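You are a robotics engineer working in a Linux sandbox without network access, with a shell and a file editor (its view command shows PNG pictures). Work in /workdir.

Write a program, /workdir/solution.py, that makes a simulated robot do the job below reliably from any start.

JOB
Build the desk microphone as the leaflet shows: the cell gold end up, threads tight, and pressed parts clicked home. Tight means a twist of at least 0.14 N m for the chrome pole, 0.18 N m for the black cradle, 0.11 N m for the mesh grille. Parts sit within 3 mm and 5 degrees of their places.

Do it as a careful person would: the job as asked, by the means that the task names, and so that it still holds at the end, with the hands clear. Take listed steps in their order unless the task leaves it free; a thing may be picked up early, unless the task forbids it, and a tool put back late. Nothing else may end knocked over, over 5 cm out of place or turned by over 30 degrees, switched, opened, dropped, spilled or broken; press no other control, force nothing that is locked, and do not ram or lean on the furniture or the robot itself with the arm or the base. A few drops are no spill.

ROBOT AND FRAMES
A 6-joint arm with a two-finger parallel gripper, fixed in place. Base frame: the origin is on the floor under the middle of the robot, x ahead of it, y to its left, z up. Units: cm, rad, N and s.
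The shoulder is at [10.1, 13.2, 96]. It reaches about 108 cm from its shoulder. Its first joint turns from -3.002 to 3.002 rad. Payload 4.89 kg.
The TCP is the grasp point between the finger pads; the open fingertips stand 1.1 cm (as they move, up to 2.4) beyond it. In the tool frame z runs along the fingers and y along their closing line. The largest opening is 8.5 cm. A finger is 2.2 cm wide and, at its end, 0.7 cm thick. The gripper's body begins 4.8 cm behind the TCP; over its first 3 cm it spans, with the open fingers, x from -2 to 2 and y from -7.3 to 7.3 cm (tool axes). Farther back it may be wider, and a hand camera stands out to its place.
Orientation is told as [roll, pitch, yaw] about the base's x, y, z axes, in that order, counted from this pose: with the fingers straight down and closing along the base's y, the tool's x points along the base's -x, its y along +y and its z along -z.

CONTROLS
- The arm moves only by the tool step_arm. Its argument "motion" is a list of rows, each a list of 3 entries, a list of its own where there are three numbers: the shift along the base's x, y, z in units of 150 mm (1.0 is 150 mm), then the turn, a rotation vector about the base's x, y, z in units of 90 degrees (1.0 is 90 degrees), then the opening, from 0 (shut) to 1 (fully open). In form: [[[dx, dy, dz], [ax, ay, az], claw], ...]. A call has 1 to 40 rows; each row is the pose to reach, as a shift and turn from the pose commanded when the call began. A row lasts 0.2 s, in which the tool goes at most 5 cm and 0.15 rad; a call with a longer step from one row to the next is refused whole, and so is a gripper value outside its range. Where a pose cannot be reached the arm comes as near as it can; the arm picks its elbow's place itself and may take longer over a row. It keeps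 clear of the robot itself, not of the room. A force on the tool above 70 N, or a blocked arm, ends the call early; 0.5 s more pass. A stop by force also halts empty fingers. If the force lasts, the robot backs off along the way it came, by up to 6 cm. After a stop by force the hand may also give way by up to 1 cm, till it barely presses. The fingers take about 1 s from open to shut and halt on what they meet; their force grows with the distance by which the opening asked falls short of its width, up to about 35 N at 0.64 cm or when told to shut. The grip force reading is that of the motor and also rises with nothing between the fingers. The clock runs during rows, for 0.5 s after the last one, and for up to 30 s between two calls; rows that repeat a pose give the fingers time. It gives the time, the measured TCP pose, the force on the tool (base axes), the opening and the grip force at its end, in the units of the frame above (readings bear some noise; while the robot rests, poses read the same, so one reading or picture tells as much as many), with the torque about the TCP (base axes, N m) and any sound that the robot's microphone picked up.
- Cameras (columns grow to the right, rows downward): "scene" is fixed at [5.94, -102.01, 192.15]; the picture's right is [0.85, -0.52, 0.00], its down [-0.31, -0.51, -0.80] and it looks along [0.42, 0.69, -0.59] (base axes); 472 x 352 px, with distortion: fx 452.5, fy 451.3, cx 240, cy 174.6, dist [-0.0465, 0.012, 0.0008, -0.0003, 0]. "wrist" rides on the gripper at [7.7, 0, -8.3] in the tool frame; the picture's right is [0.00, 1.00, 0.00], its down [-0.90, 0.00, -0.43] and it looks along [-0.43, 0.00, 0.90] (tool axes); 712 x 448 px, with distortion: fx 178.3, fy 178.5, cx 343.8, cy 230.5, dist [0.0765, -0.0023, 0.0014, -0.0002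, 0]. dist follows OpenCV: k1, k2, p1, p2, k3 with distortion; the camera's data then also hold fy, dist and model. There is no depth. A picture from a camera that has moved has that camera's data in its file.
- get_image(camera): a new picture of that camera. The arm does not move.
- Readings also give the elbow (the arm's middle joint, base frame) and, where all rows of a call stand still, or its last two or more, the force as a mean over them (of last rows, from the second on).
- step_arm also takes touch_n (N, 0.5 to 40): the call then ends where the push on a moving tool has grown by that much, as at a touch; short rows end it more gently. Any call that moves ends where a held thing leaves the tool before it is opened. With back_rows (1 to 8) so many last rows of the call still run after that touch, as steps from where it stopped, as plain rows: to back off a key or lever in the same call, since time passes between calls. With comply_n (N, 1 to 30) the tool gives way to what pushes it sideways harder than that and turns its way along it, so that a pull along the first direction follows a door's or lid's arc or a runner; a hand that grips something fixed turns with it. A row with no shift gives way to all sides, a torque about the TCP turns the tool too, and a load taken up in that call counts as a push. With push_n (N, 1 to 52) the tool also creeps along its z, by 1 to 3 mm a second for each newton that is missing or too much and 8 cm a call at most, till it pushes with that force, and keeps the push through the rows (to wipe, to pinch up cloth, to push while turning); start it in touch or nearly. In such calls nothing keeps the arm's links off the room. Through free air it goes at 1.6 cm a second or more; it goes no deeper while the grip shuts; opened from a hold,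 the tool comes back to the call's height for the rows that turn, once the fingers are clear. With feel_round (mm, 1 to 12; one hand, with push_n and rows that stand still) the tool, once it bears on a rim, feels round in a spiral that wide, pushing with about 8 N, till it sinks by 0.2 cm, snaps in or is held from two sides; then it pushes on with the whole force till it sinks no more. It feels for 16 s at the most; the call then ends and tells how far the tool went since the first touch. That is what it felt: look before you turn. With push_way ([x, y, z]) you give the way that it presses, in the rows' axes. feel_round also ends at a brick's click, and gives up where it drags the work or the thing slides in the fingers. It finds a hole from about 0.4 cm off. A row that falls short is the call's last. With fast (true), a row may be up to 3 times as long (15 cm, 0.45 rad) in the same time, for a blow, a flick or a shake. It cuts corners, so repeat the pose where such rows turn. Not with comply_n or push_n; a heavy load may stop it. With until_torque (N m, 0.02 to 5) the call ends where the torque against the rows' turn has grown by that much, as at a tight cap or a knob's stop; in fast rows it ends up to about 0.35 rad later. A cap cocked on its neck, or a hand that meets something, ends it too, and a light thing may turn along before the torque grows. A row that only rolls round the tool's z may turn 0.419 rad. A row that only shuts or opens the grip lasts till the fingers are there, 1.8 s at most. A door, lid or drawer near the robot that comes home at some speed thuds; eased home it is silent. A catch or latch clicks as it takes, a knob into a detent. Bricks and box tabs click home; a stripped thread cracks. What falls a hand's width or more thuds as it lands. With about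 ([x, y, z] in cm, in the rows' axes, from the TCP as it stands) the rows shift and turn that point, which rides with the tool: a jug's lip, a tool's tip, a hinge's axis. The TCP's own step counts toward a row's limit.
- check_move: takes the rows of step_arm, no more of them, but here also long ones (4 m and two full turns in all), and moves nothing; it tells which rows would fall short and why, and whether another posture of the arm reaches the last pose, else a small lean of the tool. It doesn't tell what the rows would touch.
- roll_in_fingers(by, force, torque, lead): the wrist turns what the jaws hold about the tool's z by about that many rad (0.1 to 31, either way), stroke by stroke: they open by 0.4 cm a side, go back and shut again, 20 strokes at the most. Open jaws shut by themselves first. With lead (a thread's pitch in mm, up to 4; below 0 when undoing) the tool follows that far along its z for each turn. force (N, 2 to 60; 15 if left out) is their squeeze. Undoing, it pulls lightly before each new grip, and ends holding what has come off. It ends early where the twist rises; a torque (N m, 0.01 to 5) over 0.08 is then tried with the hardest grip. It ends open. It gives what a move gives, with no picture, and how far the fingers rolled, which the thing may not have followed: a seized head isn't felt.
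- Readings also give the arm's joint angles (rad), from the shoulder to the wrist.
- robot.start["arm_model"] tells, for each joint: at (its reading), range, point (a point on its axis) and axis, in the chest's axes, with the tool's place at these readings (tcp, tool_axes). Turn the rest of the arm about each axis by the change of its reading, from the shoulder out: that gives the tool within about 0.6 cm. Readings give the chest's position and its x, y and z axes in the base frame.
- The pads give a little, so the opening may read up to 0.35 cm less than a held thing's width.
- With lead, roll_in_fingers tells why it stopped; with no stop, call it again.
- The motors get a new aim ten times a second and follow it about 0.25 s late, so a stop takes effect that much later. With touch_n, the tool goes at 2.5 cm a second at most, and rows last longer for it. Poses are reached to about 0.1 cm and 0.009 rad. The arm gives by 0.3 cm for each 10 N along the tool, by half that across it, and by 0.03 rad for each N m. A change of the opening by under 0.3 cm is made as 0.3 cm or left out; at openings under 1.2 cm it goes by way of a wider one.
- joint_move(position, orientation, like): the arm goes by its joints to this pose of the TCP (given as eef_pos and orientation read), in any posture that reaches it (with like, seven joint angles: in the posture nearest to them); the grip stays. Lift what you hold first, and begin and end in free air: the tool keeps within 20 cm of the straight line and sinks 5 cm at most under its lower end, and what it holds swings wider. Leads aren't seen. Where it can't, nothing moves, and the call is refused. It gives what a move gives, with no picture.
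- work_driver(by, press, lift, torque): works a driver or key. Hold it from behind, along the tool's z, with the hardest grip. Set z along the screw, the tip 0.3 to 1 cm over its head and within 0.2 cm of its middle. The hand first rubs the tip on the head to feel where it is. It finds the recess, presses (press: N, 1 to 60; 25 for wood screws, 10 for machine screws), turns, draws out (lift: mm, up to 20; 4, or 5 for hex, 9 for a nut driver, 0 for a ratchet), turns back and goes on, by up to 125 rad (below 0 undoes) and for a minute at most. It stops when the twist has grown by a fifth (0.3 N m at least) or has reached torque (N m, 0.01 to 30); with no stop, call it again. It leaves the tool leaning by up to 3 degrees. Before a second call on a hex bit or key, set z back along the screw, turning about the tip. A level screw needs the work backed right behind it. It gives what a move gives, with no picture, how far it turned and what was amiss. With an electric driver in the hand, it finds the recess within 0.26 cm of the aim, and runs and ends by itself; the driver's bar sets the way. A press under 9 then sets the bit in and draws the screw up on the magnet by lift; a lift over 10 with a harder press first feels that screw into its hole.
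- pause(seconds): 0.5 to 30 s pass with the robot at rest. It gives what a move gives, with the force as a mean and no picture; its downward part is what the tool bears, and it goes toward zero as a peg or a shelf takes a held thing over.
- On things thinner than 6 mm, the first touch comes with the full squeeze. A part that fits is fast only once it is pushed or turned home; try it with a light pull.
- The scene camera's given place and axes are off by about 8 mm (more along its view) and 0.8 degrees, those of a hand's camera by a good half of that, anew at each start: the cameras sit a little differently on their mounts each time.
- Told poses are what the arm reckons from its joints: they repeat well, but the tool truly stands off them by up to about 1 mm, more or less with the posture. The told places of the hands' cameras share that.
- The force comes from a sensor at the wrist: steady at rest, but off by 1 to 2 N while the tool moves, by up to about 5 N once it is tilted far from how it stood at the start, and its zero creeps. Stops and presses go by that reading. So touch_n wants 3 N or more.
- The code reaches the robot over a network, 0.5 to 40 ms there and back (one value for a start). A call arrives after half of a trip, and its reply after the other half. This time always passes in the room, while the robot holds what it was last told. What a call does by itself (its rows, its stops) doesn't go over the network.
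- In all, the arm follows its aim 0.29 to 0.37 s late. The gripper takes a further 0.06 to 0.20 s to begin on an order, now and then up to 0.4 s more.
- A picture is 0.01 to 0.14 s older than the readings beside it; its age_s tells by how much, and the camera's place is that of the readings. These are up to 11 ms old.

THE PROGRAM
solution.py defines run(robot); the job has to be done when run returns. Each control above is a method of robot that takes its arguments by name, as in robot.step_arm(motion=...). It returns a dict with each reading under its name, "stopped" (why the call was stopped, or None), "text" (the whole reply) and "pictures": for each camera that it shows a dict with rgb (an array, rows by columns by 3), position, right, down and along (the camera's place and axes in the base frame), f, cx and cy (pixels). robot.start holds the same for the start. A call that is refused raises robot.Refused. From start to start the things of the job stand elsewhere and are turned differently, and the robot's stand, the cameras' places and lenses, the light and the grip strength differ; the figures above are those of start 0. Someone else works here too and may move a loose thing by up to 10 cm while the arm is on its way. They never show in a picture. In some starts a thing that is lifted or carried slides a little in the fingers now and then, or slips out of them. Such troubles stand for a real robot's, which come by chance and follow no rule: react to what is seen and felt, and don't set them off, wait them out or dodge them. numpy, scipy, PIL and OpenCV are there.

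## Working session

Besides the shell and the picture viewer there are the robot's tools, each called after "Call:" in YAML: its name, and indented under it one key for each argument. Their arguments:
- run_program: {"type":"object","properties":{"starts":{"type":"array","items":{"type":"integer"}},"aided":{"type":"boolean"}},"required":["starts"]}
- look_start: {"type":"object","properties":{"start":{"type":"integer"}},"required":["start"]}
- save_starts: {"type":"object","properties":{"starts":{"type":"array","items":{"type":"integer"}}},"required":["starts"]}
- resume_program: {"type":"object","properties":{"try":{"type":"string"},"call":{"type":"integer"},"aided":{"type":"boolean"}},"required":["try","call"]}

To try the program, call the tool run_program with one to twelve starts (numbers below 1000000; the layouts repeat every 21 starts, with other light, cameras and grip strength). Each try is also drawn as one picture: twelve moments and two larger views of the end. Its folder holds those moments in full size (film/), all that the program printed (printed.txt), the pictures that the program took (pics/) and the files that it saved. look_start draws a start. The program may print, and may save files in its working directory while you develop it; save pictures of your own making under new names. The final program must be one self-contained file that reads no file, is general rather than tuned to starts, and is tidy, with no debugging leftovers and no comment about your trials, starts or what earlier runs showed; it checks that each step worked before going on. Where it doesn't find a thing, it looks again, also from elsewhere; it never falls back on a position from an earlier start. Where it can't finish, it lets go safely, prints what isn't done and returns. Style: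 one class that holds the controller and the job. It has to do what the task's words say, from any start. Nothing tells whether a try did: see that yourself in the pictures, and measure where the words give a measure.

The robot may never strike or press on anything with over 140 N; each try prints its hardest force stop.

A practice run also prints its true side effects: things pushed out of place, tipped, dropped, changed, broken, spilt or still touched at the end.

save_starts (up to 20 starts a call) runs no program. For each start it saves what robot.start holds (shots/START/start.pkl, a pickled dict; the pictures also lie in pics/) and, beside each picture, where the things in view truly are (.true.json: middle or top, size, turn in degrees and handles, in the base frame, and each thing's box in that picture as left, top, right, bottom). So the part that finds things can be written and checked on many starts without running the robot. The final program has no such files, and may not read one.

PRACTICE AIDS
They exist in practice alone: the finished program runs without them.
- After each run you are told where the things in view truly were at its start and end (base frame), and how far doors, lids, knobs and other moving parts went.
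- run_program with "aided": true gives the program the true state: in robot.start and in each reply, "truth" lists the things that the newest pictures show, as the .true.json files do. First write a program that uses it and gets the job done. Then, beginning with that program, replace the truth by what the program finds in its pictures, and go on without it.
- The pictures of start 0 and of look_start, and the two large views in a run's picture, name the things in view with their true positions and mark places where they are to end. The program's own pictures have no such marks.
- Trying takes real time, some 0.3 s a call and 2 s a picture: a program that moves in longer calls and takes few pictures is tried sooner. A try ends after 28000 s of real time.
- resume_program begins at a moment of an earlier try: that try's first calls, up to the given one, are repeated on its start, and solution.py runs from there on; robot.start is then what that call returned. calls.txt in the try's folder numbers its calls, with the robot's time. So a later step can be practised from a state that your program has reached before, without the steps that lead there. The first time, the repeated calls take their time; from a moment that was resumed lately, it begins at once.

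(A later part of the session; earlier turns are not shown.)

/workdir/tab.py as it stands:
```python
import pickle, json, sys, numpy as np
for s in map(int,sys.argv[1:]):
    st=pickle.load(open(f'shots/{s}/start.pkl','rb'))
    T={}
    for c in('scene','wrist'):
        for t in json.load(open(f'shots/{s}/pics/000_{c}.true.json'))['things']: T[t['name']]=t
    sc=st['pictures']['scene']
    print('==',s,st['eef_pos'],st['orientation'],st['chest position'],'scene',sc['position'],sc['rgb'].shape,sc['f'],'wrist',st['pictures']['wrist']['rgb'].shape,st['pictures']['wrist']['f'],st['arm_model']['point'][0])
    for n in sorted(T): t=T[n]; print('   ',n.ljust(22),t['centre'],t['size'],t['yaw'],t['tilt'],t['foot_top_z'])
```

View /workdir/pics/sheet1.png

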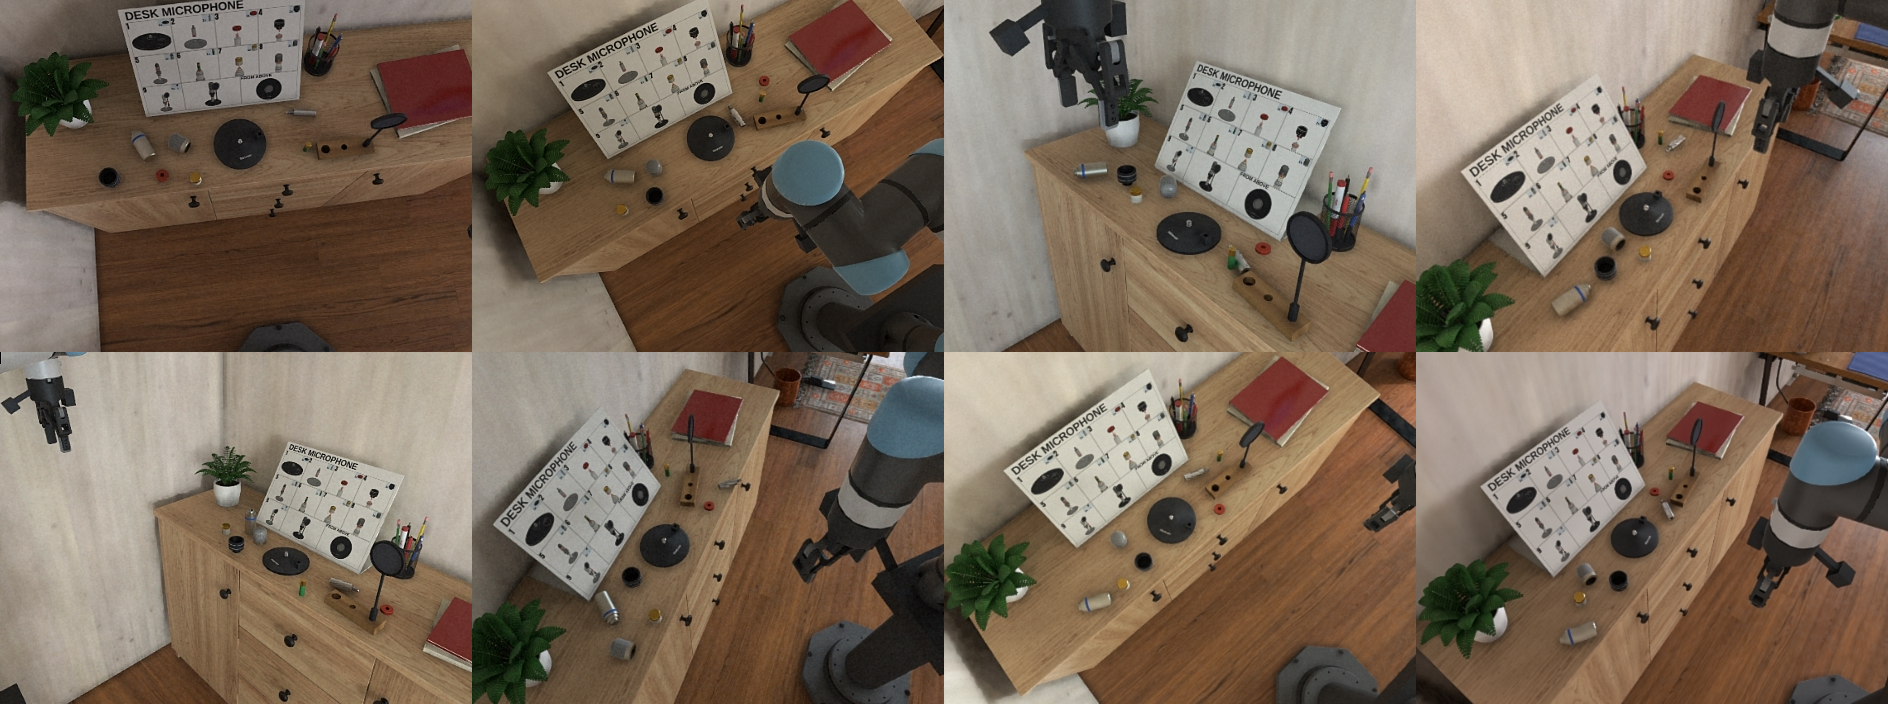

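```bash
cd /workdir; python3 tab.py 20 21 22 23 38; python3 - <<'E'
import pickle, numpy as np
for s in range(40):
    st=pickle.load(open(f'/workdir/shots/{s}/start.pkl','rb'))
    w=st['pictures']['wrist']; sc=st['pictures']['scene']
    print(s, np.round(w['position']-st['eef_pos'],2), w['along'], w['f'],w['cx'],w['cy'],w['dist'][:2], sc['f'], sc['position'], st['eef_pos'])
E
```

```text
== 20 [55.7, 10.96, 110.67] [0.0, 0.001, 0.0] [0.02, 0.01, 96.01] scene [ 41.2   62.24 163.11] (352, 472, 3) 343.8 wrist (448, 712, 3) 178.3 [6.0, 0.0, 0.0]
    black cradle           [76.4, 28.5, 82.1] [4.8, 4.8, 4.2] -85.0 0 [80.0, 84.2]
    chrome pole            [77.5, -20.1, 81.1] [2.2, 2.2, 7.9] 176.0 90 [80.0, 82.2]
    gold topped capsule    [72.0, 48.2, 81.5] [2.8, 2.8, 3.0] 22.0 0 [80.0, 83.0]
    green cell             [74.3, -12.2, 82.5] [1.4, 1.4, 5.0] -90.0 0 [80.0, 85.0]
    mesh grille            [83.5, 30.0, 82.1] [4.3, 4.3, 5.3] 35.0 90 [80.0, 84.3]
    microphone barrel      [76.1, 37.9, 81.9] [3.8, 3.8, 8.6] 80.0 90 [80.0, 83.8]
    oak parts block        [78.6, -0.7, 81.1] [15.0, 4.4, 2.2] -89.0 0 [80.0, 82.2]
    pop shield             [78.7, -5.9, 92.1] [1.6, 8.0, 22.7] 1.0 0 [80.8, 103.5]
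    red damping ring       [87.5, -10.2, 80.4] [3.2, 3.2, 0.9] -136.0 0 [80.0, 80.9]
    round stand base       [80.2, 16.9, 81.7] [14.0, 14.0, 3.4] -87.0 0 [80.0, 83.4]
== 21 [47.18, -30.27, 119.13] [0.0, 0.0, -0.001] [0.01, -0.0, 96.01] scene [ 23.53  54.42 170.38] (352, 472, 3) 402.8 wrist (448, 712, 3) 178.3 [6.0, 0.0, 0.0]
    black cradle           [81.7, 26.4, 82.1] [4.8, 4.8, 4.2] 34.0 0 [80.0, 84.2]
    chrome pole            [89.2, -16.2, 81.1] [2.2, 2.2, 7.9] 122.0 90 [80.0, 82.2]
    gold topped capsule    [73.6, 25.4, 81.5] [2.8, 2.8, 3.0] 141.0 0 [80.0, 83.0]
    green cell             [84.7, -0.9, 82.5] [1.4, 1.4, 5.0] -77.0 0 [80.0, 85.0]
    mesh grille            [74.4, 49.1, 82.1] [4.3, 4.3, 5.3] 155.0 90 [80.0, 84.3]
    microphone barrel      [85.1, 41.7, 81.9] [3.8, 3.8, 8.6] -100.0 90 [80.0, 83.8]
    pop shield             [76.3, -9.8, 92.1] [1.6, 8.0, 22.7] 1.0 0 [80.8, 103.5]
    red damping ring       [70.6, -0.2, 80.4] [3.2, 3.2, 0.9] 167.0 0 [80.0, 80.9]
    round stand base       [78.6, 12.9, 81.7] [14.0, 14.0, 3.4] -103.0 0 [80.0, 83.4]
== 22 [51.27, -32.9, 115.9] [0.0, 0.0, 0.0] [0.01, 0.0, 96.01] scene [ 34.04  58.97 160.52] (352, 472, 3) 412.5 wrist (448, 712, 3) 178.3 [6.0, 0.0, 0.0]
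    black cradle           [88.0, 22.2, 82.1] [4.8, 4.8, 4.2] -11.0 0 [80.0, 84.2]
    chrome pole            [91.9, -15.5, 81.1] [2.2, 2.2, 7.9] -163.0 90 [80.0, 82.2]
    gold topped capsule    [79.0, 21.7, 81.5] [2.8, 2.8, 3.0] -94.0 0 [80.0, 83.0]
    green cell             [78.6, -23.9, 82.5] [1.4, 1.4, 5.0] 30.0 0 [80.0, 85.0]
    mesh grille            [79.2, 40.2, 82.1] [4.3, 4.3, 5.3] -128.0 90 [80.0, 84.3]
    microphone barrel      [85.9, 32.0, 81.9] [3.8, 3.8, 8.6] -139.0 90 [80.0, 83.8]
    pop shield             [82.8, -18.7, 92.1] [1.6, 8.0, 22.7] 0.0 0 [80.8, 103.5]
    red damping ring       [80.4, -2.0, 80.4] [3.2, 3.2, 0.9] 127.0 0 [80.0, 80.9]
    round stand base       [82.6, 10.0, 81.7] [14.0, 14.0, 3.4] 174.0 0 [80.0, 83.4]
== 23 [62.61, 13.57, 112.26] [0.0, -0.002, 0.0] [-0.0, -0.0, 95.99] scene [ 22.93 -54.84 146.66] (352, 472, 3) 447.9 wrist (448, 712, 3) 178.3 [6.0, 0.0, 0.0]
    black cradle           [84.1, 28.9, 82.1] [4.8, 4.8, 4.2] 128.0 0 [80.0, 84.2]
    chrome pole            [91.0, -27.1, 81.1] [2.2, 2.2, 7.9] -110.0 90 [80.0, 82.2]
    gold topped capsule    [73.2, 24.1, 81.5] [2.8, 2.8, 3.0] -44.0 0 [80.0, 83.0]
    green cell             [70.0, -18.6, 82.5] [1.4, 1.4, 5.0] -65.0 0 [80.0, 85.0]
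    leaflet                [99.6, 10.7, 93.3] [42.0, 19.3, 26.5] -88.0 0 [80.0, 106.5]
    mesh grille            [84.0, 18.8, 82.1] [4.3, 4.3, 5.3] -109.0 90 [80.0, 84.3]
    microphone barrel      [74.7, 32.4, 81.9] [3.8, 3.8, 8.6] 179.0 90 [80.0, 83.8]
    pop shield             [76.6, -22.6, 92.1] [1.6, 8.0, 22.7] 0.0 0 [80.8, 103.5]
    red damping ring       [91.4, -16.1, 80.4] [3.2, 3.2, 0.9] 16.0 0 [80.0, 80.9]
    round stand base       [79.8, 6.3, 81.7] [14.0, 14.0, 3.4] -87.0 0 [80.0, 83.4]
== 38 [12.81, 45.66, 120.05] [0.0, 0.0, 0.0] [-0.01, 0.0, 95.99] scene [ -9.19  79.05 164.16] (352, 472, 3) 360.6 wrist (448, 712, 3) 178.3 [6.0, 0.0, 0.0]
    black cradle           [40.2, 75.3, 82.1] [4.8, 4.8, 4.2] -28.0 0 [80.0, 84.2]
    chrome pole            [60.9, 37.2, 81.1] [2.2, 2.2, 7.9] -91.0 90 [80.0, 82.2]
    gold topped capsule    [28.4, 73.2, 81.5] [2.8, 2.8, 3.0] 14.0 0 [80.0, 83.0]
    green cell             [72.8, 54.1, 82.5] [1.4, 1.4, 5.0] 90.0 0 [80.0, 85.0]
    mesh grille            [23.6, 82.7, 82.1] [4.3, 4.3, 5.3] 87.0 90 [80.0, 84.3]
    microphone barrel      [34.6, 83.4, 81.9] [3.8, 3.8, 8.6] 9.0 90 [80.0, 83.8]
    pop shield             [69.4, 46.7, 92.1] [1.6, 8.0, 22.7] 61.0 0 [80.8, 103.5]
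    red damping ring       [55.6, 46.9, 80.4] [3.2, 3.2, 0.9] -125.0 0 [80.0, 80.9]
    round stand base       [47.6, 63.9, 81.7] [14.0, 14.0, 3.4] -54.0 0 [80.0, 83.4]
0 [-7.64 -0.01  8.21] [ 0.4317  0.0013 -0.902 ] 178.3 343.8 230.5 [ 0.0765 -0.0023] 452.5 [   5.94 -102.01  192.15] [58.81, -2.53, 111.61]
1 [-7.61 -0.01  7.92] [ 4.297e-01  5.000e-04 -9.030e-01] 178.3 343.8 230.5 [ 0.0765 -0.0023] 451.2 [ 46.79 -59.28 149.77] [35.62, 26.23, 116.58]
2 [-7.65 -0.01  8.19] [ 4.312e-01  9.000e-04 -9.022e-01] 178.3 343.8 230.5 [ 0.0765 -0.0023] 440.2 [ 41.29 -48.02 168.28] [45.11, 33.26, 120.39]
3 [-7.66  0.01  8.22] [ 0.4294 -0.001  -0.9031] 178.3 343.8 230.5 [ 0.0765 -0.0023] 429.0 [ 20.62  66.9  142.73] [50.44, -24.46, 120.45]
4 [-7.74  0.02  8.2 ] [ 4.295e-01 -4.000e-04 -9.031e-01] 178.3 343.8 230.5 [ 0.0765 -0.0023] 452.5 [ 43.21  51.62 161.01] [54.41, 18.41, 113.89]
5 [-7.68  0.    8.2 ] [ 4.312e-01  3.000e-04 -9.023e-01] 178.3 343.8 230.5 [ 0.0765 -0.0023] 404.5 [ 44.93  55.9  165.35] [44.44, 27.16, 119.03]
6 [-7.71  0.02  8.2 ] [ 0.434   0.0017 -0.9009] 178.3 343.8 230.5 [ 0.0765 -0.0023] 452.5 [ 13.89 -28.92 144.21] [41.87, 23.08, 111.56]
7 [-7.72 -0.03  8.18] [ 0.4312 -0.0016 -0.9022] 178.3 343.8 230.5 [ 0.0765 -0.0023] 451.1 [ 33.85  47.17 174.22] [34.78, 34.35, 118.69]
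8 [-7.71  0.01  8.21] [ 0.4299 -0.0012 -0.9029] 178.3 343.8 230.5 [ 0.0765 -0.0023] 424.4 [ 27.35  50.35 154.04] [47.53, -21.7, 119.47]
9 [-7.69  0.03  8.18] [ 4.292e-01  3.000e-04 -9.032e-01] 178.3 343.8 230.5 [ 0.0765 -0.0023] 363.9 [ 50.17  33.91 186.16] [32.51, 36.16, 117.16]
10 [-7.7   0.04  8.17] [ 0.4308 -0.0012 -0.9025] 178.3 343.8 230.5 [ 0.0765 -0.0023] 346.9 [ 53.21  64.62 165.07] [54.89, -11.45, 117.87]
11 [-7.69 -0.06  8.19] [ 0.4299  0.0011 -0.9028] 178.3 343.8 230.5 [ 0.0765 -0.0023] 390.0 [ 34.47  53.06 158.12] [50.01, -15.19, 110.1]
12 [-7.68  0.01  8.19] [ 0.43   -0.001  -0.9028] 178.3 343.8 230.5 [ 0.0765 -0.0023] 416.6 [ 45.02  15.51 186.85] [46.88, -30.81, 116.09]
13 [-7.72  0.06  8.16] [ 4.308e-01  7.000e-04 -9.025e-01] 178.3 343.8 230.5 [ 0.0765 -0.0023] 351.2 [ 50.2   33.53 177.48] [52.75, 18.92, 110.37]
14 [-7.69 -0.02  8.2 ] [ 4.309e-01 -6.000e-04 -9.024e-01] 178.3 343.8 230.5 [ 0.0765 -0.0023] 452.5 [ 30.53 -48.15 141.12] [55.86, -2.87, 119.96]
15 [-7.66  0.04  8.17] [ 0.431  -0.0011 -0.9023] 178.3 343.8 230.5 [ 0.0765 -0.0023] 395.6 [ 44.38  60.06 162.11] [55.54, 7.45, 120.43]
16 [-7.69  0.04  8.17] [ 4.280e-01  4.000e-04 -9.038e-01] 178.3 343.8 230.5 [ 0.0765 -0.0023] 379.2 [ 14.94 -53.61 143.77] [42.8, 40.17, 117.53]
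17 [-7.67 -0.01  8.22] [ 0.4295 -0.0012 -0.9031] 178.3 343.8 230.5 [ 0.0765 -0.0023] 358.0 [ -6.32  75.12 166.97] [10.39, 46.27, 118.49]
18 [-7.72  0.03  8.23] [ 4.302e-01 -6.000e-04 -9.027e-01] 178.3 343.8 230.5 [ 0.0765 -0.0023] 356.9 [ 61.1   30.47 178.84] [54.67, -12.55, 115.89]
19 [-7.7  -0.01  8.17] [ 0.4313  0.0023 -0.9022] 178.3 343.8 230.5 [ 0.0765 -0.0023] 354.2 [ 50.56  56.8  162.66] [50.92, 22.29, 111.07]
20 [-7.66  0.06  8.21] [ 4.296e-01 -1.000e-04 -9.030e-01] 178.3 343.8 230.5 [ 0.0765 -0.0023] 343.8 [ 41.2   62.24 163.11] [55.7, 10.96, 110.67]
21 [-7.74  0.06  8.19] [ 4.306e-01  6.000e-04 -9.025e-01] 178.3 343.8 230.5 [ 0.0765 -0.0023] 402.8 [ 23.53  54.42 170.38] [47.18, -30.27, 119.13]
22 [-7.69 -0.03  8.19] [ 4.303e-01 -1.000e-04 -9.027e-01] 178.3 343.8 230.5 [ 0.0765 -0.0023] 412.5 [ 34.04  58.97 160.52] [51.27, -32.9, 115.9]
23 [-7.73 -0.03  8.18] [ 4.300e-01 -2.000e-04 -9.028e-01] 178.3 343.8 230.5 [ 0.0765 -0.0023] 447.9 [ 22.93 -54.84 146.66] [62.61, 13.57, 112.26]
24 [-7.76  0.01  7.91] [ 4.298e-01 -2.000e-04 -9.029e-01] 178.3 343.8 230.5 [ 0.0765 -0.0023] 389.5 [ 51.16  63.89 154.63] [55.87, -4.03, 117.19]
25 [-7.65  0.06  8.18] [ 4.307e-01 -5.000e-04 -9.025e-01] 178.3 343.8 230.5 [ 0.0765 -0.0023] 374.3 [ 56.88  67.31 154.09] [55.58, 6.99, 113.41]
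26 [-7.65  0.07  8.16] [ 0.4301  0.0014 -0.9028] 178.3 343.8 230.5 [ 0.0765 -0.0023] 421.7 [ 52.29  71.18 148.64] [57.63, 7.97, 111.39]
27 [-7.72  0.    8.18] [ 0.4291  0.0011 -0.9033] 178.3 343.8 230.5 [ 0.0765 -0.0023] 425.9 [ 23.33  66.86 154.97] [53.34, -19.51, 116.28]
28 [-7.65 -0.02  8.2 ] [ 4.300e-01 -8.000e-04 -9.029e-01] 178.3 343.8 230.5 [ 0.0765 -0.0023] 438.6 [ 33.68  51.55 160.76] [50.68, -24.03, 116.11]
29 [-7.64 -0.02  8.22] [ 4.307e-01 -6.000e-04 -9.025e-01] 178.3 343.8 230.5 [ 0.0765 -0.0023] 394.7 [  4.64  54.3  135.36] [44.72, -44.07, 109.88]
30 [-7.68  0.    8.21] [ 0.4297  0.     -0.903 ] 178.3 343.8 230.5 [ 0.0765 -0.0023] 390.0 [ 34.71  60.63 161.92] [50.11, 19.48, 119.21]
31 [-7.85  0.04  8.08] [ 4.292e-01 -7.000e-04 -9.032e-01] 178.3 343.8 230.5 [ 0.0765 -0.0023] 346.7 [ 48.49  56.68 167.52] [56.39, -11.11, 114.43]
32 [-7.64 -0.07  8.15] [ 0.4317  0.001  -0.902 ] 178.3 343.8 230.5 [ 0.0765 -0.0023] 452.5 [ 32.76  42.84 204.13] [43.07, 27.0, 115.92]
33 [-7.67  0.03  8.16] [ 4.294e-01 -4.000e-04 -9.031e-01] 178.3 343.8 230.5 [ 0.0765 -0.0023] 452.5 [ 21.88  40.87 216.26] [37.9, -27.32, 117.96]
34 [-7.72 -0.01  8.21] [ 0.4301  0.0013 -0.9027] 178.3 343.8 230.5 [ 0.0765 -0.0023] 397.4 [ 27.44  60.6  158.61] [58.19, -12.14, 118.68]
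35 [-7.94 -0.03  8.13] [ 0.4296  0.0011 -0.9031] 178.3 343.8 230.5 [ 0.0765 -0.0023] 385.4 [ 43.52  60.65 154.57] [56.36, -16.8, 112.91]
36 [-7.72  0.    8.2 ] [ 4.304e-01  3.000e-04 -9.026e-01] 178.3 343.8 230.5 [ 0.0765 -0.0023] 449.5 [ 28.44  59.08 149.42] [63.66, -1.67, 110.79]
37 [-7.63  0.01  8.17] [ 4.309e-01  8.000e-04 -9.024e-01] 178.3 343.8 230.5 [ 0.0765 -0.0023] 452.5 [ 49.55  54.95 157.61] [46.27, 6.82, 114.84]
38 [-7.66  0.02  8.17] [ 4.308e-01 -6.000e-04 -9.025e-01] 178.3 343.8 230.5 [ 0.0765 -0.0023] 360.6 [ -9.19  79.05 164.16] [12.81, 45.66, 120.05]
39 [-7.67 -0.01  8.17] [ 4.327e-01 -1.000e-04 -9.016e-01] 178.3 343.8 230.5 [ 0.0765 -0.0023] 371.1 [ 56.65  32.32 179.08] [40.13, 20.47, 116.97]
```

```bash
mkdir -p /workdir/dev; cd /workdir; cat > dev/exlib.py <<'E'
import numpy as np, pickle, time
from scipy.spatial.transform import Rotation as Rot
R0=np.diag([-1.,1,-1])
def ori2R(o): return Rot.from_euler('xyz',o).as_matrix()@R0
def R2ori(R): return Rot.from_matrix(R@R0).as_euler('xyz')
def rv(v): return Rot.from_rotvec(np.array(v,float)).as_matrix()
CAMP=np.array([7.7,0,-8.2])
class Arm:
    def __init__(s,robot):
        s.r=robot; s.last=robot.start
        s.p=np.array(s.last['eef_pos'],float); s.R=ori2R(s.last['orientation']); s.g=min(1,s.last['opening']/8.5); s.n=0
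    def rows(s,p,R,g,step=4.5,astep=0.14):
        d=np.array(p,float)-s.p; w=Rot.from_matrix(R@s.R.T).as_rotvec()
        n=max(1,int(np.ceil(max(np.linalg.norm(d)/step,np.linalg.norm(w)/astep))))
        return [[list(d*k/n/15),list(w*k/n/(np.pi/2)),g] for k in range(1,n+1)]
    def go(s,p=None,R=None,g=None,step=4.5,astep=0.14,hold=0,**kw):
        p=s.p if p is None else np.array(p,float); R=s.R if R is None else R; g=s.g if g is None else g
        rows=s.rows(p,R,g,step,astep)
        if len(rows)+hold>40:
            s.go((s.p+p)/2,rv(Rot.from_matrix(R@s.R.T).as_rotvec()/2)@s.R,g,step,astep,**kw)
            if s.last['stopped']: return s.last
            return s.go(p,R,g,step,astep,hold,**kw)
        rows+= [rows[-1]]*hold
        s.last=s.r.step_arm(motion=rows,**kw); s.g=g
        if s.last['stopped'] or 'push_n' in kw or 'comply_n' in kw:
            s.sync()
        else: s.p=p; s.R=R
        e=np.linalg.norm(np.array(s.last['eef_pos'])-p)
        if e>0.3 or s.last['stopped']: print('go',np.round(p,2),'err',round(e,2),s.last['text'])
        return s.last
    def sync(s):
        s.p=np.array(s.last['eef_pos'],float); s.R=ori2R(s.last['orientation'])
    def pic(s,name,cam='wrist'):
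        r=s.r.get_image(camera=cam)
        pickle.dump(r,open(f'{name}.pkl','wb'))
        return r
E
cat > dev/ex1.py <<'E'
def run(robot):
    a=Arm(robot)
    print([m for m in dir(robot) if not m.startswith('_')])
    a.go([65,10,120],R0)
    print(a.last['text']); print(a.last.keys(), a.last['pictures'].keys())
    a.pic('over')
    print(a.pic('over','scene').keys())
    C=np.array([99.6,10.7,93.3]); ang=np.radians(2)
    Z=rv([0,0,ang]); t=np.radians(54)
    n=Z@np.array([-np.sin(t),0,np.cos(t)]); up=Z@np.array([np.cos(t),0,np.sin(t)]); le=Z@np.array([0,1,0])
    R=Z@rv([0,-np.radians(48),0])@R0
    def cam(c): a.go(c-R@CAMP,R)
    cam(C+n*26); a.pic('leaf')
    for v in (8,-1,-8):
        for u in (14,5,-5,-14):
            cam(C+n*13.5+up*v+le*u); a.pic(f'leaf_{v}_{u}')
    a.go(a.p+[-5,0,12])
E
cat dev/exlib.py dev/ex1.py > solution.py
```

```text
(no output)
```

Call:
run_program:
  starts: [2]
  aided: true

```text
start 2: the program ran to its end; ended at 24 s after 30 calls; force stops 0; side effects: none; picture: runs/004_start2/film.png
truly, at the start (base frame, cm): round stand base middle [79.8, 6.3, 81.7], turned -87.0 degrees; red damping ring middle [91.4, -16.1, 80.4], turned 16.0 degrees; green cell middle [70.0, -18.6, 82.5], turned -65.0 degrees; chrome pole middle [91.0, -27.1, 81.1], turned -110.0 degrees; black cradle middle [84.1, 28.9, 82.1], turned 128.0 degrees; microphone barrel middle [74.7, 32.4, 81.9], turned 179.0 degrees; gold topped capsule middle [73.2, 24.1, 81.5], turned -44.0 degrees; mesh grille middle [84.0, 18.8, 82.1], turned -109.0 degrees; pop shield middle [76.6, -22.6, 92.1], turned 0.0 degrees
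truly, at the end (base frame, cm): round stand base middle [79.8, 6.3, 81.7], turned -87.0 degrees; red damping ring middle [91.4, -16.1, 80.4], turned 16.0 degrees; green cell middle [70.0, -18.6, 82.5], turned -65.0 degrees; chrome pole middle [91.0, -27.1, 81.1], turned -110.0 degrees; microphone barrel middle [74.7, 32.4, 81.9], turned 179.0 degrees; mesh grille middle [84.0, 18.8, 82.1], turned -109.0 degrees; pop shield middle [76.6, -22.6, 92.1], turned 0.0 degrees; pencil middle [97.3, -18.4, 88.9], turned -29.0 degrees; leaflet middle [99.6, 10.8, 93.3], turned -88.0 degrees; marker pen middle [100.3, -18.3, 87.1], turned 17.0 degrees; pen middle [102.5, -18.6, 87.5], turned -152.0 degrees; pen middle [97.6, -21.5, 87.5], turned 29.0 degrees; pencil middle [102.8, -21.6, 88.9], turned 150.0 degrees; pen middle [99.9, -22.8, 87.5], turned 91.0 degrees; pen pot middle [100.0, -20.0, 84.9], turned -90.0 degrees; oak parts block middle [76.5, -17.4, 81.1], turned -90.0 degrees
['Refused', 'start']
time_s: 2.0
eef_pos: [65.0, 9.97, 120.02]
orientation: [0.003, 0.002, 0.0]
contact_force: [-0.7, 0.3, 1.0]
wrist_torque: [-0.06, -0.1, -0.01]
opening: 8.51
grip_force: 0.0
joint angles: [-0.059, 0.232, 0.0, 1.162, 1.393, 1.569, -0.059]
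elbow: [15.79, 0.11, 137.39]
joints allow a turn about the tool's z of: [2.967, -2.967]
chest position: [-0.01, -0.0, 95.98]
chest axes: [[1.0, -0.0001, 0.0], [0.0001, 1.0, 0.0001], [0.0, -0.0001, 1.0]]
dict_keys(['stopped', 'text', 'time_s', 'eef_pos', 'orientation', 'contact_force', 'wrist_torque', 'opening', 'grip_force', 'joint angles', 'elbow', "joints allow a turn about the tool's z of", 'chest position', 'chest axes', 'truth', 'pictures']) dict_keys([])
dict_keys(['stopped', 'text', 'taken', 'truth', 'pictures'])
```

```bash
cd /workdir/runs/004_start2; ls . pics film; cat calls.txt | head; python3 -c "
import pickle,cv2,numpy as np
r=pickle.load(open('over.pkl','rb')); print(r['text'], r['taken'], r['pictures'].keys())
def L(n): return cv2.rotate(pickle.load(open(n+'.pkl','rb'))['pictures']['wrist']['rgb'][:,:,::-1],cv2.ROTATE_180)
cv2.imwrite('/workdir/pics/a.png',cv2.resize(L('leaf'),None,fx=2.5,fy=2.5,interpolation=cv2.INTER_CUBIC))
"
```

```text
.:
calls.txt
film
film.png
leaf.pkl
leaf_-1_-14.pkl
leaf_-1_-5.pkl
leaf_-1_14.pkl
leaf_-1_5.pkl
leaf_-8_-14.pkl
leaf_-8_-5.pkl
leaf_-8_14.pkl
leaf_-8_5.pkl
leaf_8_-14.pkl
leaf_8_-5.pkl
leaf_8_14.pkl
leaf_8_5.pkl
over.pkl
pics
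printed.txt
solution.py

film:
00_0s.png
01_2s.png
02_2s.png
03_8s.png
04_8s.png
05_14s.png
06_14s.png
07_19s.png
08_19s.png
09_24s.png
10_24s.png
11_24s.png

pics:
000_scene.json
000_scene.png
000_wrist.json
000_wrist.png
002_wrist.json
002_wrist.png
003_scene.json
003_scene.png
005_wrist.json
005_wrist.png
007_wrist.json
007_wrist.png
009_wrist.json
009_wrist.png
012_wrist.json
012_wrist.png
014_wrist.json
014_wrist.png
016_wrist.json
016_wrist.png
019_wrist.json
019_wrist.png
021_wrist.json
021_wrist.png
023_wrist.json
023_wrist.png
026_wrist.json
026_wrist.png
028_wrist.json
028_wrist.png
030_wrist.json
030_wrist.png
032_wrist.json
032_wrist.png
1 2.0 s step_arm
2 2.1 s get_image
3 2.1 s get_image
4 4.2 s step_arm
5 4.2 s get_image
6 5.9 s step_arm
7 5.9 s get_image
8 7.0 s step_arm
9 7.0 s get_image
10 8.4 s step_arm
taken  dict_keys(['scene'])
```

View /workdir/pics/a.png

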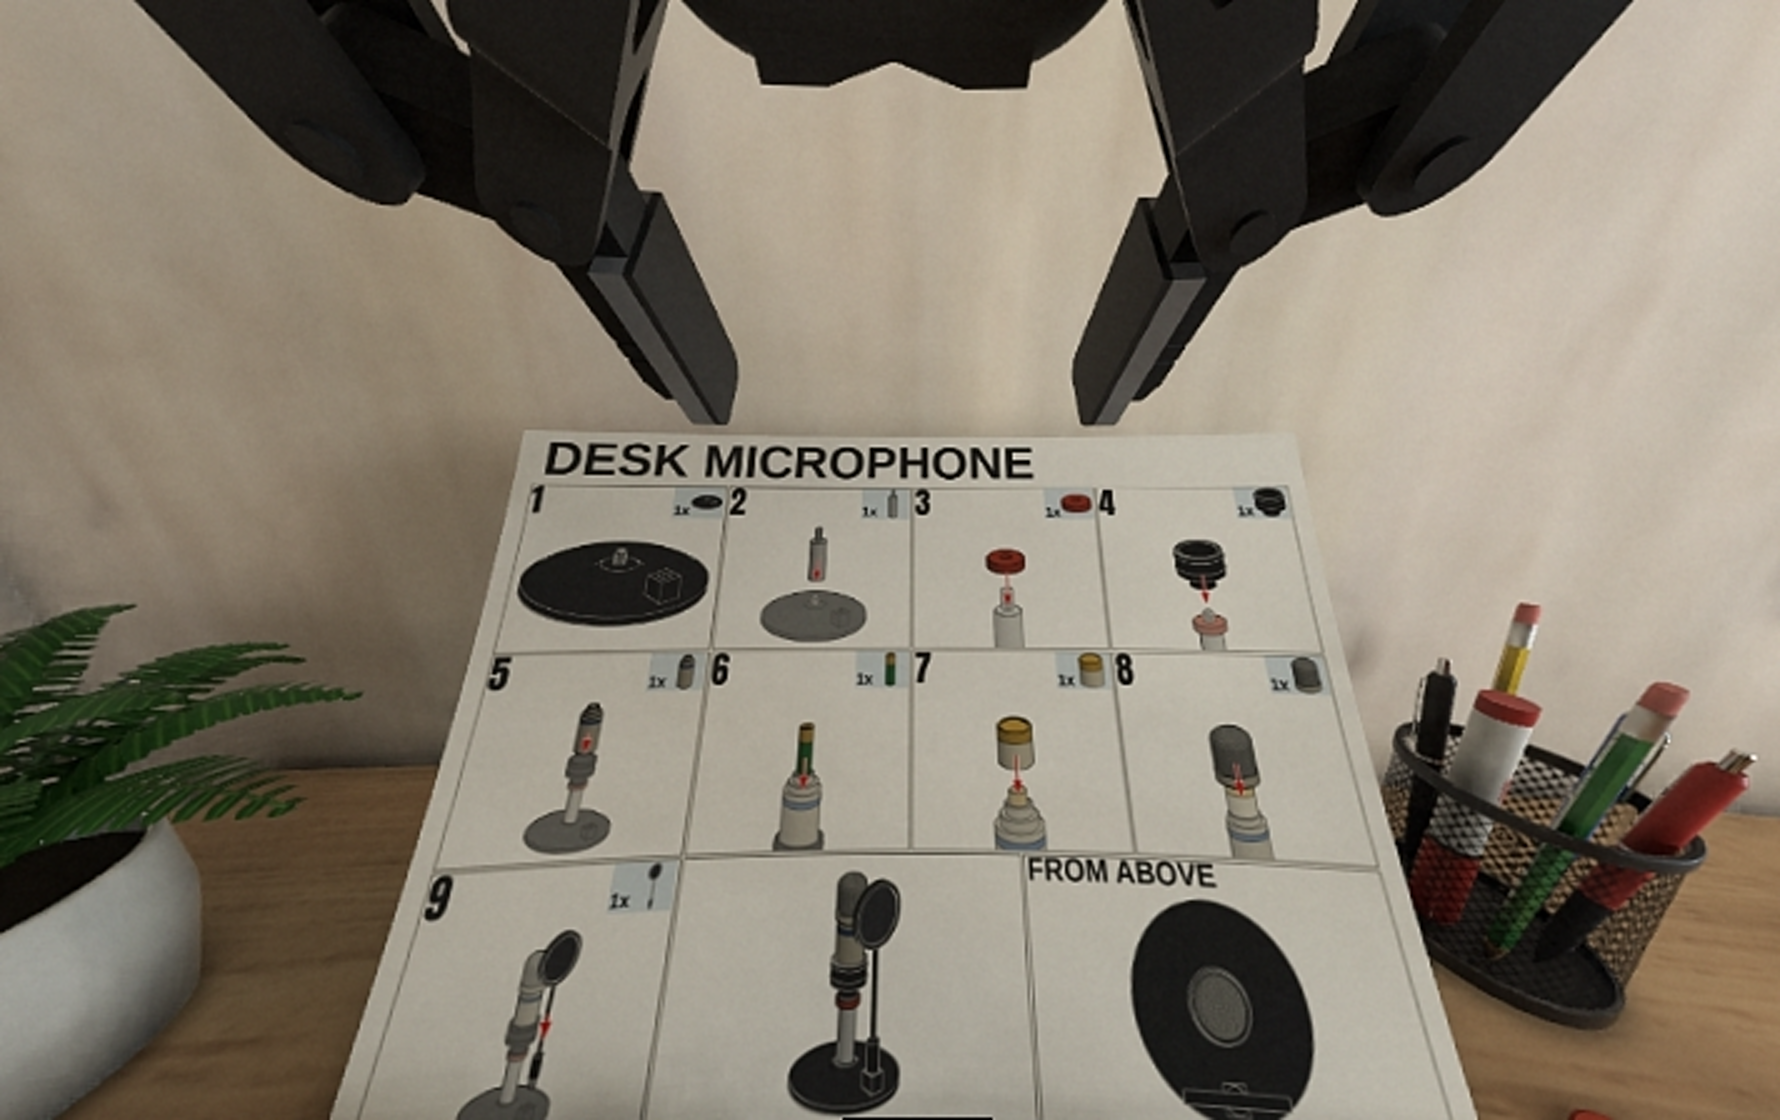

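```bash
cd /workdir; cat > dev/cam.py <<'E'
import numpy as np, cv2, pickle
def project(c,P):
    P=np.asarray(P,float); d=P-np.asarray(c['position'])
    z=d@np.asarray(c['along']); x=d@np.asarray(c['right'])/z; y=d@np.asarray(c['down'])/z
    k1,k2,p1,p2,k3=c['dist']; r2=x*x+y*y; s=1+k1*r2+k2*r2**2+k3*r2**3
    u=x*s+2*p1*x*y+p2*(r2+2*x*x); v=y*s+p1*(r2+2*y*y)+2*p2*x*y
    return np.stack([c['f']*u+c['cx'],c['fy']*v+c['cy']],-1)
def rect(c,O,U,V,w,h,res):
    u=(np.arange(int(w/res))*res-w/2); v=(np.arange(int(h/res))*res-h/2)
    P=np.asarray(O)+u[None,:,None]*np.asarray(U)+v[:,None,None]*np.asarray(V)
    q=project(c,P).astype(np.float32)
    return cv2.remap(np.ascontiguousarray(c['rgb'][:,:,::-1]),q[...,0],q[...,1],cv2.INTER_CUBIC)
def load(f,cam='wrist'): return pickle.load(open(f,'rb'))['pictures'][cam]
E
python3 - <<'E'
import sys; sys.path.insert(0,'dev')
from cam import *
from exlib import rv
C=np.array([99.6,10.7,93.3]); ang=np.radians(2)
Z=rv([0,0,ang]); t=np.radians(54)
n=Z@np.array([-np.sin(t),0,np.cos(t)]); up=Z@np.array([np.cos(t),0,np.sin(t)]); le=Z@np.array([0,1,0])
rows=[]
for v in (8,-1,-8):
    rows.append(np.hstack([rect(load(f'runs/004_start2/leaf_{v}_{u}.pkl'),C+up*v+le*u,-le,-up,14,14,0.03) for u in (14,5,-5,-14)]))
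cv2.imwrite('pics/a.png',np.vstack(rows))
E
```

```text
(no output)
```

View /workdir/pics/a.png

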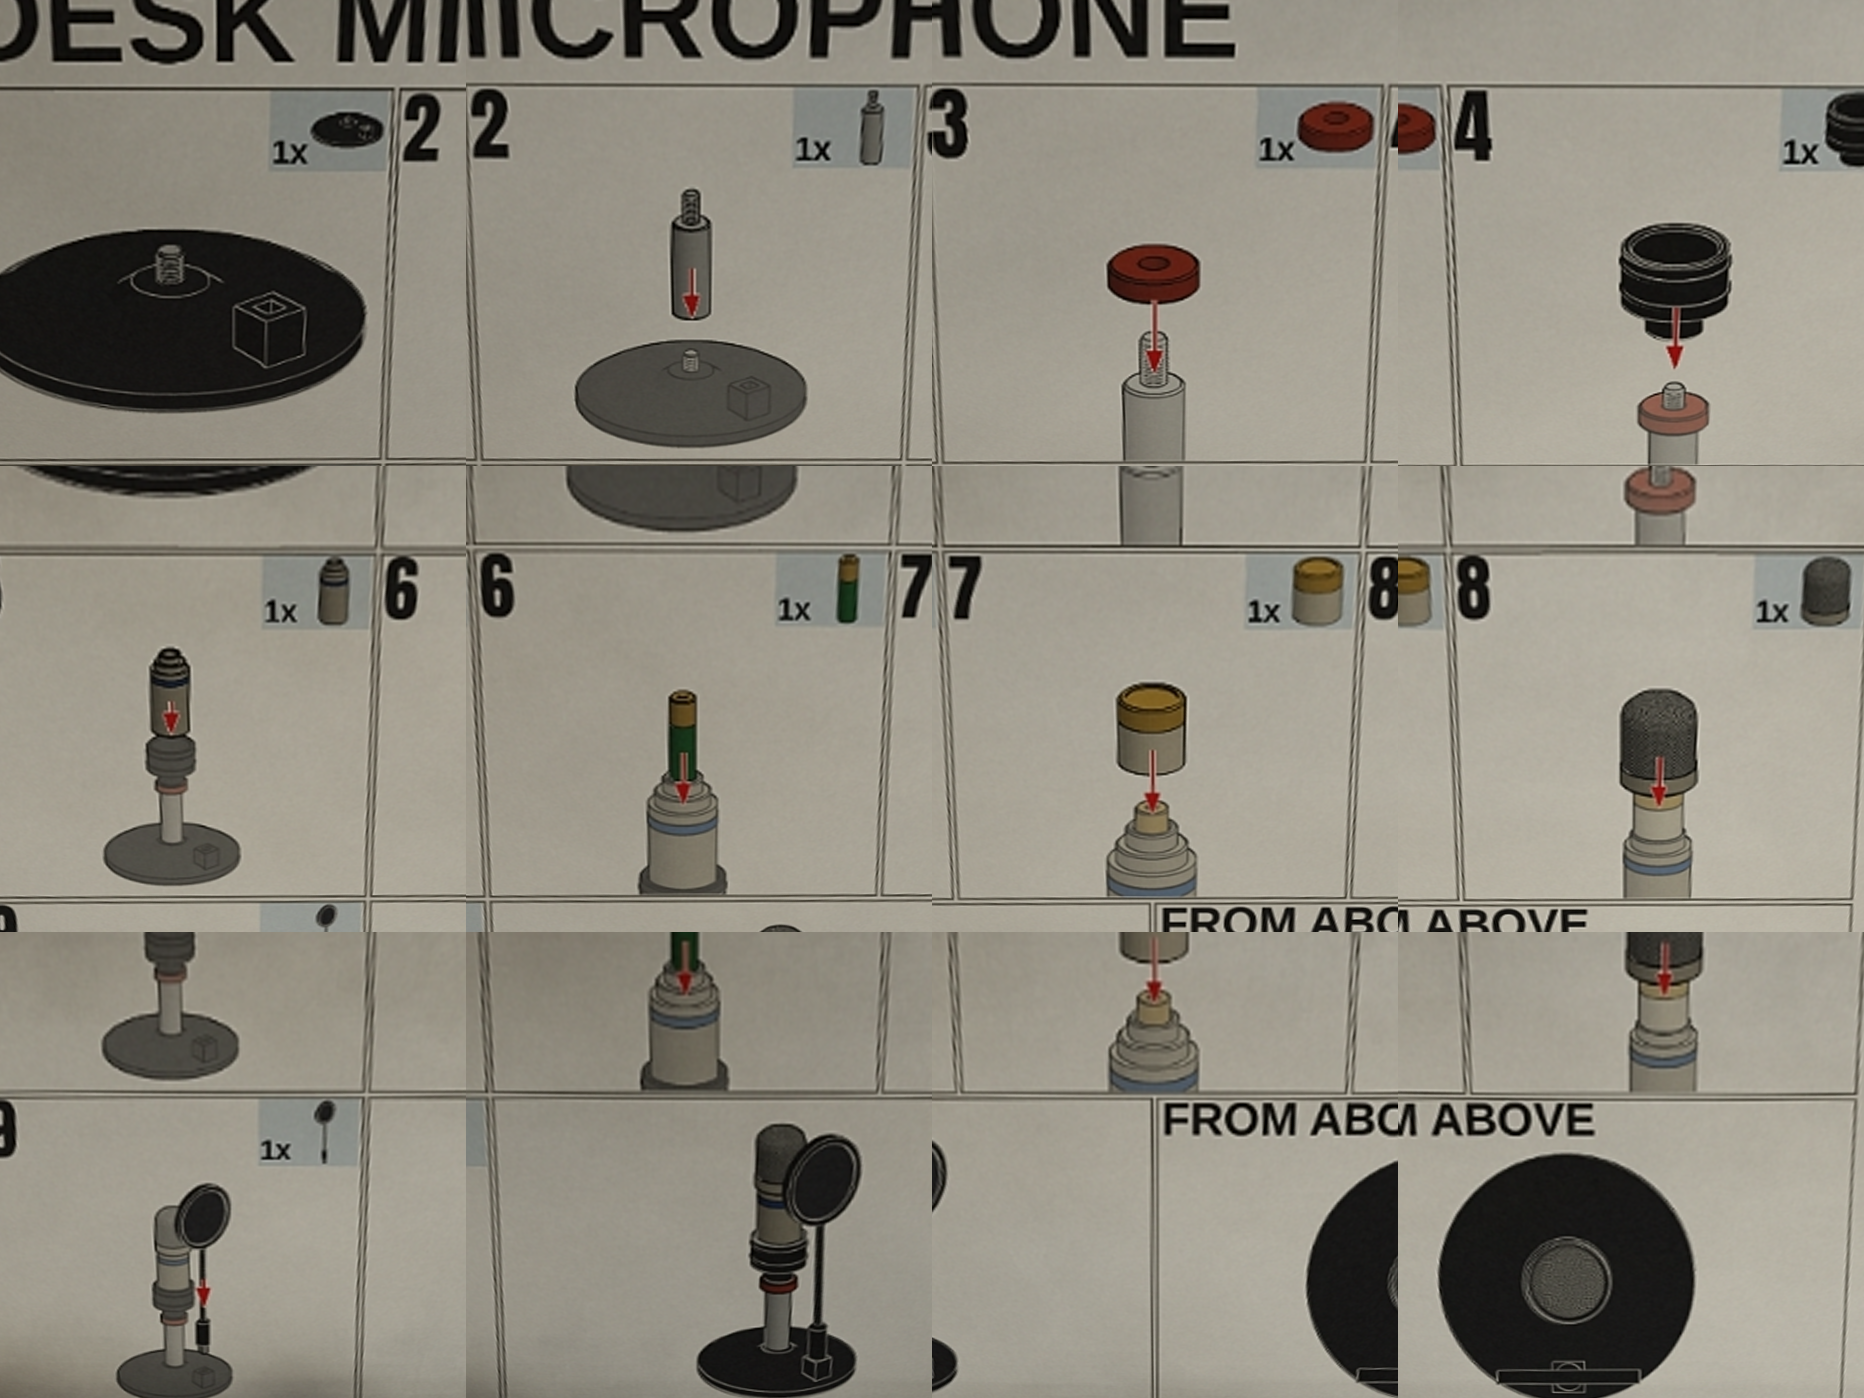

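```bash
cd /workdir; which gcc g++ cc clang; python3 -V; python3 -c "
import pkgutil; print(sorted(m.name for m in pkgutil.iter_modules() if not m.name.startswith('_') and 'site-packages' in str(m.module_finder)))"; lscpu | grep -E "Model name|Flags" | cut -c1-900; df -h /workdir
cat > dev/ex2.py <<'E'
def run(robot):
    a=Arm(robot)
    a.go([62,10,118],R0); r=a.pic('over'); 
    T={t['name']:t for t in r['truth']}; print(T)
    for t in robot.start['truth']: T.setdefault(t['name'],t)
    def view(name,c,yaw,pitch,dist,off=15):
        # camera sees point c at `off` degrees above its axis
        R=rv([0,0,np.radians(yaw)])@rv([0,-np.radians(pitch),0])@R0
        an=np.radians(25.5-off)
        d=R@np.array([-np.sin(an),0,np.cos(an)])
        cp=np.array(c)-d*dist
        p=cp-R@CAMP
        a.go(p,R); a.pic(name)
    b=T['round stand base']['centre']
    a.go([70,10,105],R0)
    for yaw in (-60,0,60):
        view(f'base_{yaw}',b,yaw,0,16)
    view('base_side',[b[0],b[1],82],0,55,15,25)
    view('base_side2',[b[0],b[1],82],0,75,13,25)
    a.go([70,10,105],R0)
    for n in ('mesh grille','black cradle','microphone barrel','gold topped capsule'):
        c=T[n]['centre']; k=n.split()[-1]
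        view(k+'_top',c,0,0,15,22)
        view(k+'_obl',c,0,40,13,25)
        view(k+'_obl2',c,40,50,14,25)
        view(k+'_obl3',c,-40,50,14,25)
        view(k+'_top2',c,0,0,15,22)
    a.go([62,10,105],R0)
    a.go([58,-10,100],R0)
    for n in ('green cell',):
        c=T[n]['centre']; k=n.split()[-1]
        view(k+'_obl',c,0,60,13,25)
    view('block',[76.5,-17,82],0,40,18,25)
    view('shield',[76.6,-22.6,92],0,70,22,25)
    view('shield2',[76.6,-22.6,85],0,80,14,15)
    view('shield3',[76.6,-22.6,99],0,80,14,15)
    a.go(a.p+[-5,0,0])
    view('shield4',[76.6,-22.6,96],-70,80,18,15)
    a.go(a.p+[0,0,20])
    a.go([80,-12,120],R0)
    view('ring',T['red damping ring']['centre'],0,0,28,0)
    view('pole',T['chrome pole']['centre'],0,0,36,0)
E
cat dev/exlib.py dev/ex2.py > solution.py
```

```text
Python 3.13.15
['OpenGL', 'PIL', 'absl', 'etils', 'fsspec', 'glfw', 'importlib_resources', 'mujoco', 'numpy', 'scipy', 'typing_extensions', 'zipp']
Filesystem      Size  Used Avail Use% Mounted on
/dev/vda        252G  1.5G   80G   2% /which: no gcc in (/usr/local/sbin:/usr/local/bin:/usr/sbin:/usr/bin:/sbin:/bin)
which: no g++ in (/usr/local/sbin:/usr/local/bin:/usr/sbin:/usr/bin:/sbin:/bin)
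which: no cc in (/usr/local/sbin:/usr/local/bin:/usr/sbin:/usr/bin:/sbin:/bin)
which: no clang in (/usr/local/sbin:/usr/local/bin:/usr/sbin:/usr/bin:/sbin:/bin)
bash: lscpu: command not found
```

Call:
run_program:
  starts: [2]
  aided: true

```text
start 2: the program ran to its end; ended at 87 s after 75 calls; force stops 0; side effects: pens pen6 was pushed out of place; pens pen3 was pushed out of place; picture: runs/005_start2/film.png
truly, at the start (base frame, cm): round stand base middle [79.8, 6.3, 81.7], turned -87.0 degrees; red damping ring middle [91.4, -16.1, 80.4], turned 16.0 degrees; green cell middle [70.0, -18.6, 82.5], turned -65.0 degrees; chrome pole middle [91.0, -27.1, 81.1], turned -110.0 degrees; black cradle middle [84.1, 28.9, 82.1], turned 128.0 degrees; microphone barrel middle [74.7, 32.4, 81.9], turned 179.0 degrees; gold topped capsule middle [73.2, 24.1, 81.5], turned -44.0 degrees; mesh grille middle [84.0, 18.8, 82.1], turned -109.0 degrees; pop shield middle [76.6, -22.6, 92.1], turned 0.0 degrees
truly, at the end (base frame, cm): round stand base middle [79.8, 6.3, 81.7], turned -87.0 degrees; red damping ring middle [91.4, -16.1, 80.4], turned 16.0 degrees; green cell middle [70.0, -18.6, 82.5], turned -65.0 degrees; chrome pole middle [91.0, -27.1, 81.1], turned -110.0 degrees; black cradle middle [84.1, 28.9, 82.1], turned 128.0 degrees; microphone barrel middle [74.7, 32.4, 81.9], turned 179.0 degrees; gold topped capsule middle [73.2, 24.1, 81.5], turned -44.0 degrees; mesh grille middle [84.0, 18.8, 82.1], turned -109.0 degrees; pop shield middle [86.7, -21.5, 86.5], turned 6.0 degrees; pencil middle [97.3, -18.5, 88.9], turned -25.0 degrees; pen middle [100.1, -22.8, 87.5], turned 105.0 degrees; marker pen middle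 [98.7, -18.9, 87.1], turned 25.0 degrees; pencil middle [101.6, -18.2, 88.1], turned -113.0 degrees; pen middle [100.5, -18.3, 86.5], turned -27.0 degrees; pen middle [100.5, -20.2, 86.3], turned 178.0 degrees; oak parts block middle [76.5, -17.4, 81.1], turned -90.0 degrees
truly, parts that move: top sideboard drawer slides from 0 (shut) to 308 (open) mm: 0 at the start, 0 to 0 on the way, 0 at the end
{'round stand base': {'name': 'round stand base', 'centre': [79.8, 6.3, 81.7], 'size': [14.0, 14.0, 3.4], 'yaw': -87.0, 'tilt': 0, 'foot_top_z': [80.0, 83.4]}, 'red damping ring': {'name': 'red damping ring', 'centre': [91.4, -16.1, 80.4], 'size': [3.2, 3.2, 0.9], 'yaw': 16.0, 'tilt': 0, 'foot_top_z': [80.0, 80.9]}, 'green cell': {'name': 'green cell', 'centre': [70.0, -18.6, 82.5], 'size': [1.4, 1.4, 5.0], 'yaw': -65.0, 'tilt': 0, 'foot_top_z': [80.0, 85.0]}, 'chrome pole': {'name': 'chrome pole', 'centre': [91.0, -27.1, 81.1], 'size': [2.2, 2.2, 7.9], 'yaw': -110.0, 'tilt': 90, 'foot_top_z': [80.0, 82.2]}, 'black cradle': {'name': 'black cradle', 'centre': [84.1, 28.9, 82.1], 'size': [4.8, 4.8, 4.2], 'yaw': 128.0, 'tilt': 0, 'foot_top_z': [80.0, 84.2]}, 'microphone barrel': {'name': 'microphone barrel', 'centre': [74.7, 32.4, 81.9], 'size': [3.8, 3.8, 8.6], 'yaw': 179.0, 'tilt': 90, 'foot_top_z': [80.0, 83.8]}, 'gold topped capsule': {'name': 'gold topped capsule', 'centre': [73.2, 24.1, 81.5], 'size': [2.8, 2.8, 3.0], 'yaw': -44.0, 'tilt': 0, 'foot_top_z': [80.0, 83.0]}, 'mesh grille': {'name': 'mesh grille', 'centre': [84.0, 18.8, 82.1], 'size': [4.3, 4.3, 5.3], 'yaw': -109.0, 'tilt': 90, 'foot_top_z': [80.0, 84.3]}, 'pop shield': {'name': 'pop shield', 'centre': [76.6, -22.6, 92.1], 'size': [1.6, 8.0, 22.7], 'yaw': 0.0, 'tilt': 0, 'foot_top_z': [80.8, 103.5]}}
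```

```bash
cd /workdir; cat > dev/mont.py <<'E'
import sys,cv2,numpy as np,pickle
def L(f):
    if f.endswith('.pkl'): return np.ascontiguousarray(pickle.load(open(f,'rb'))['pictures']['wrist']['rgb'][:,:,::-1])
    return cv2.imread(f)
def mont(ims,cols,out):
    h=max(i.shape[0] for i in ims); w=max(i.shape[1] for i in ims)
    ims=[cv2.copyMakeBorder(i,0,h-i.shape[0],0,w-i.shape[1],cv2.BORDER_CONSTANT) for i in ims]
    while len(ims)%cols: ims.append(ims[0]*0)
    cv2.imwrite(out,np.vstack([np.hstack(ims[i:i+cols]) for i in range(0,len(ims),cols)]))
def crop(im,c,w,h,z,gam=1,rot=True):
    x,y=int(c[0]-w/2),int(c[1]-h/2)
    im=cv2.getRectSubPix(im,(w,h),(float(c[0]),float(c[1])))
    im=cv2.resize(im,None,fx=z,fy=z,interpolation=cv2.INTER_CUBIC)
    if gam!=1: im=(255*(im/255.)**gam).astype(np.uint8)
    return cv2.rotate(im,cv2.ROTATE_180) if rot else im
E
python3 - <<'E'
import sys; sys.path.insert(0,'dev')
from mont import *
d='runs/005_start2/'
mont([crop(L(d+n+'.pkl'),(344,180),260,220,3.4,0.6) for n in ('base_0','base_60','base_side','base_side2')],2,'pics/a.png')
mont([crop(L(d+k+n+'.pkl'),(344,150),120,120,3.6,0.75) for k in ('grille','cradle','barrel','capsule') for n in ('_top','_obl','_obl2','_obl3')],4,'pics/b.png')
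E
```

```text
(no output)
```

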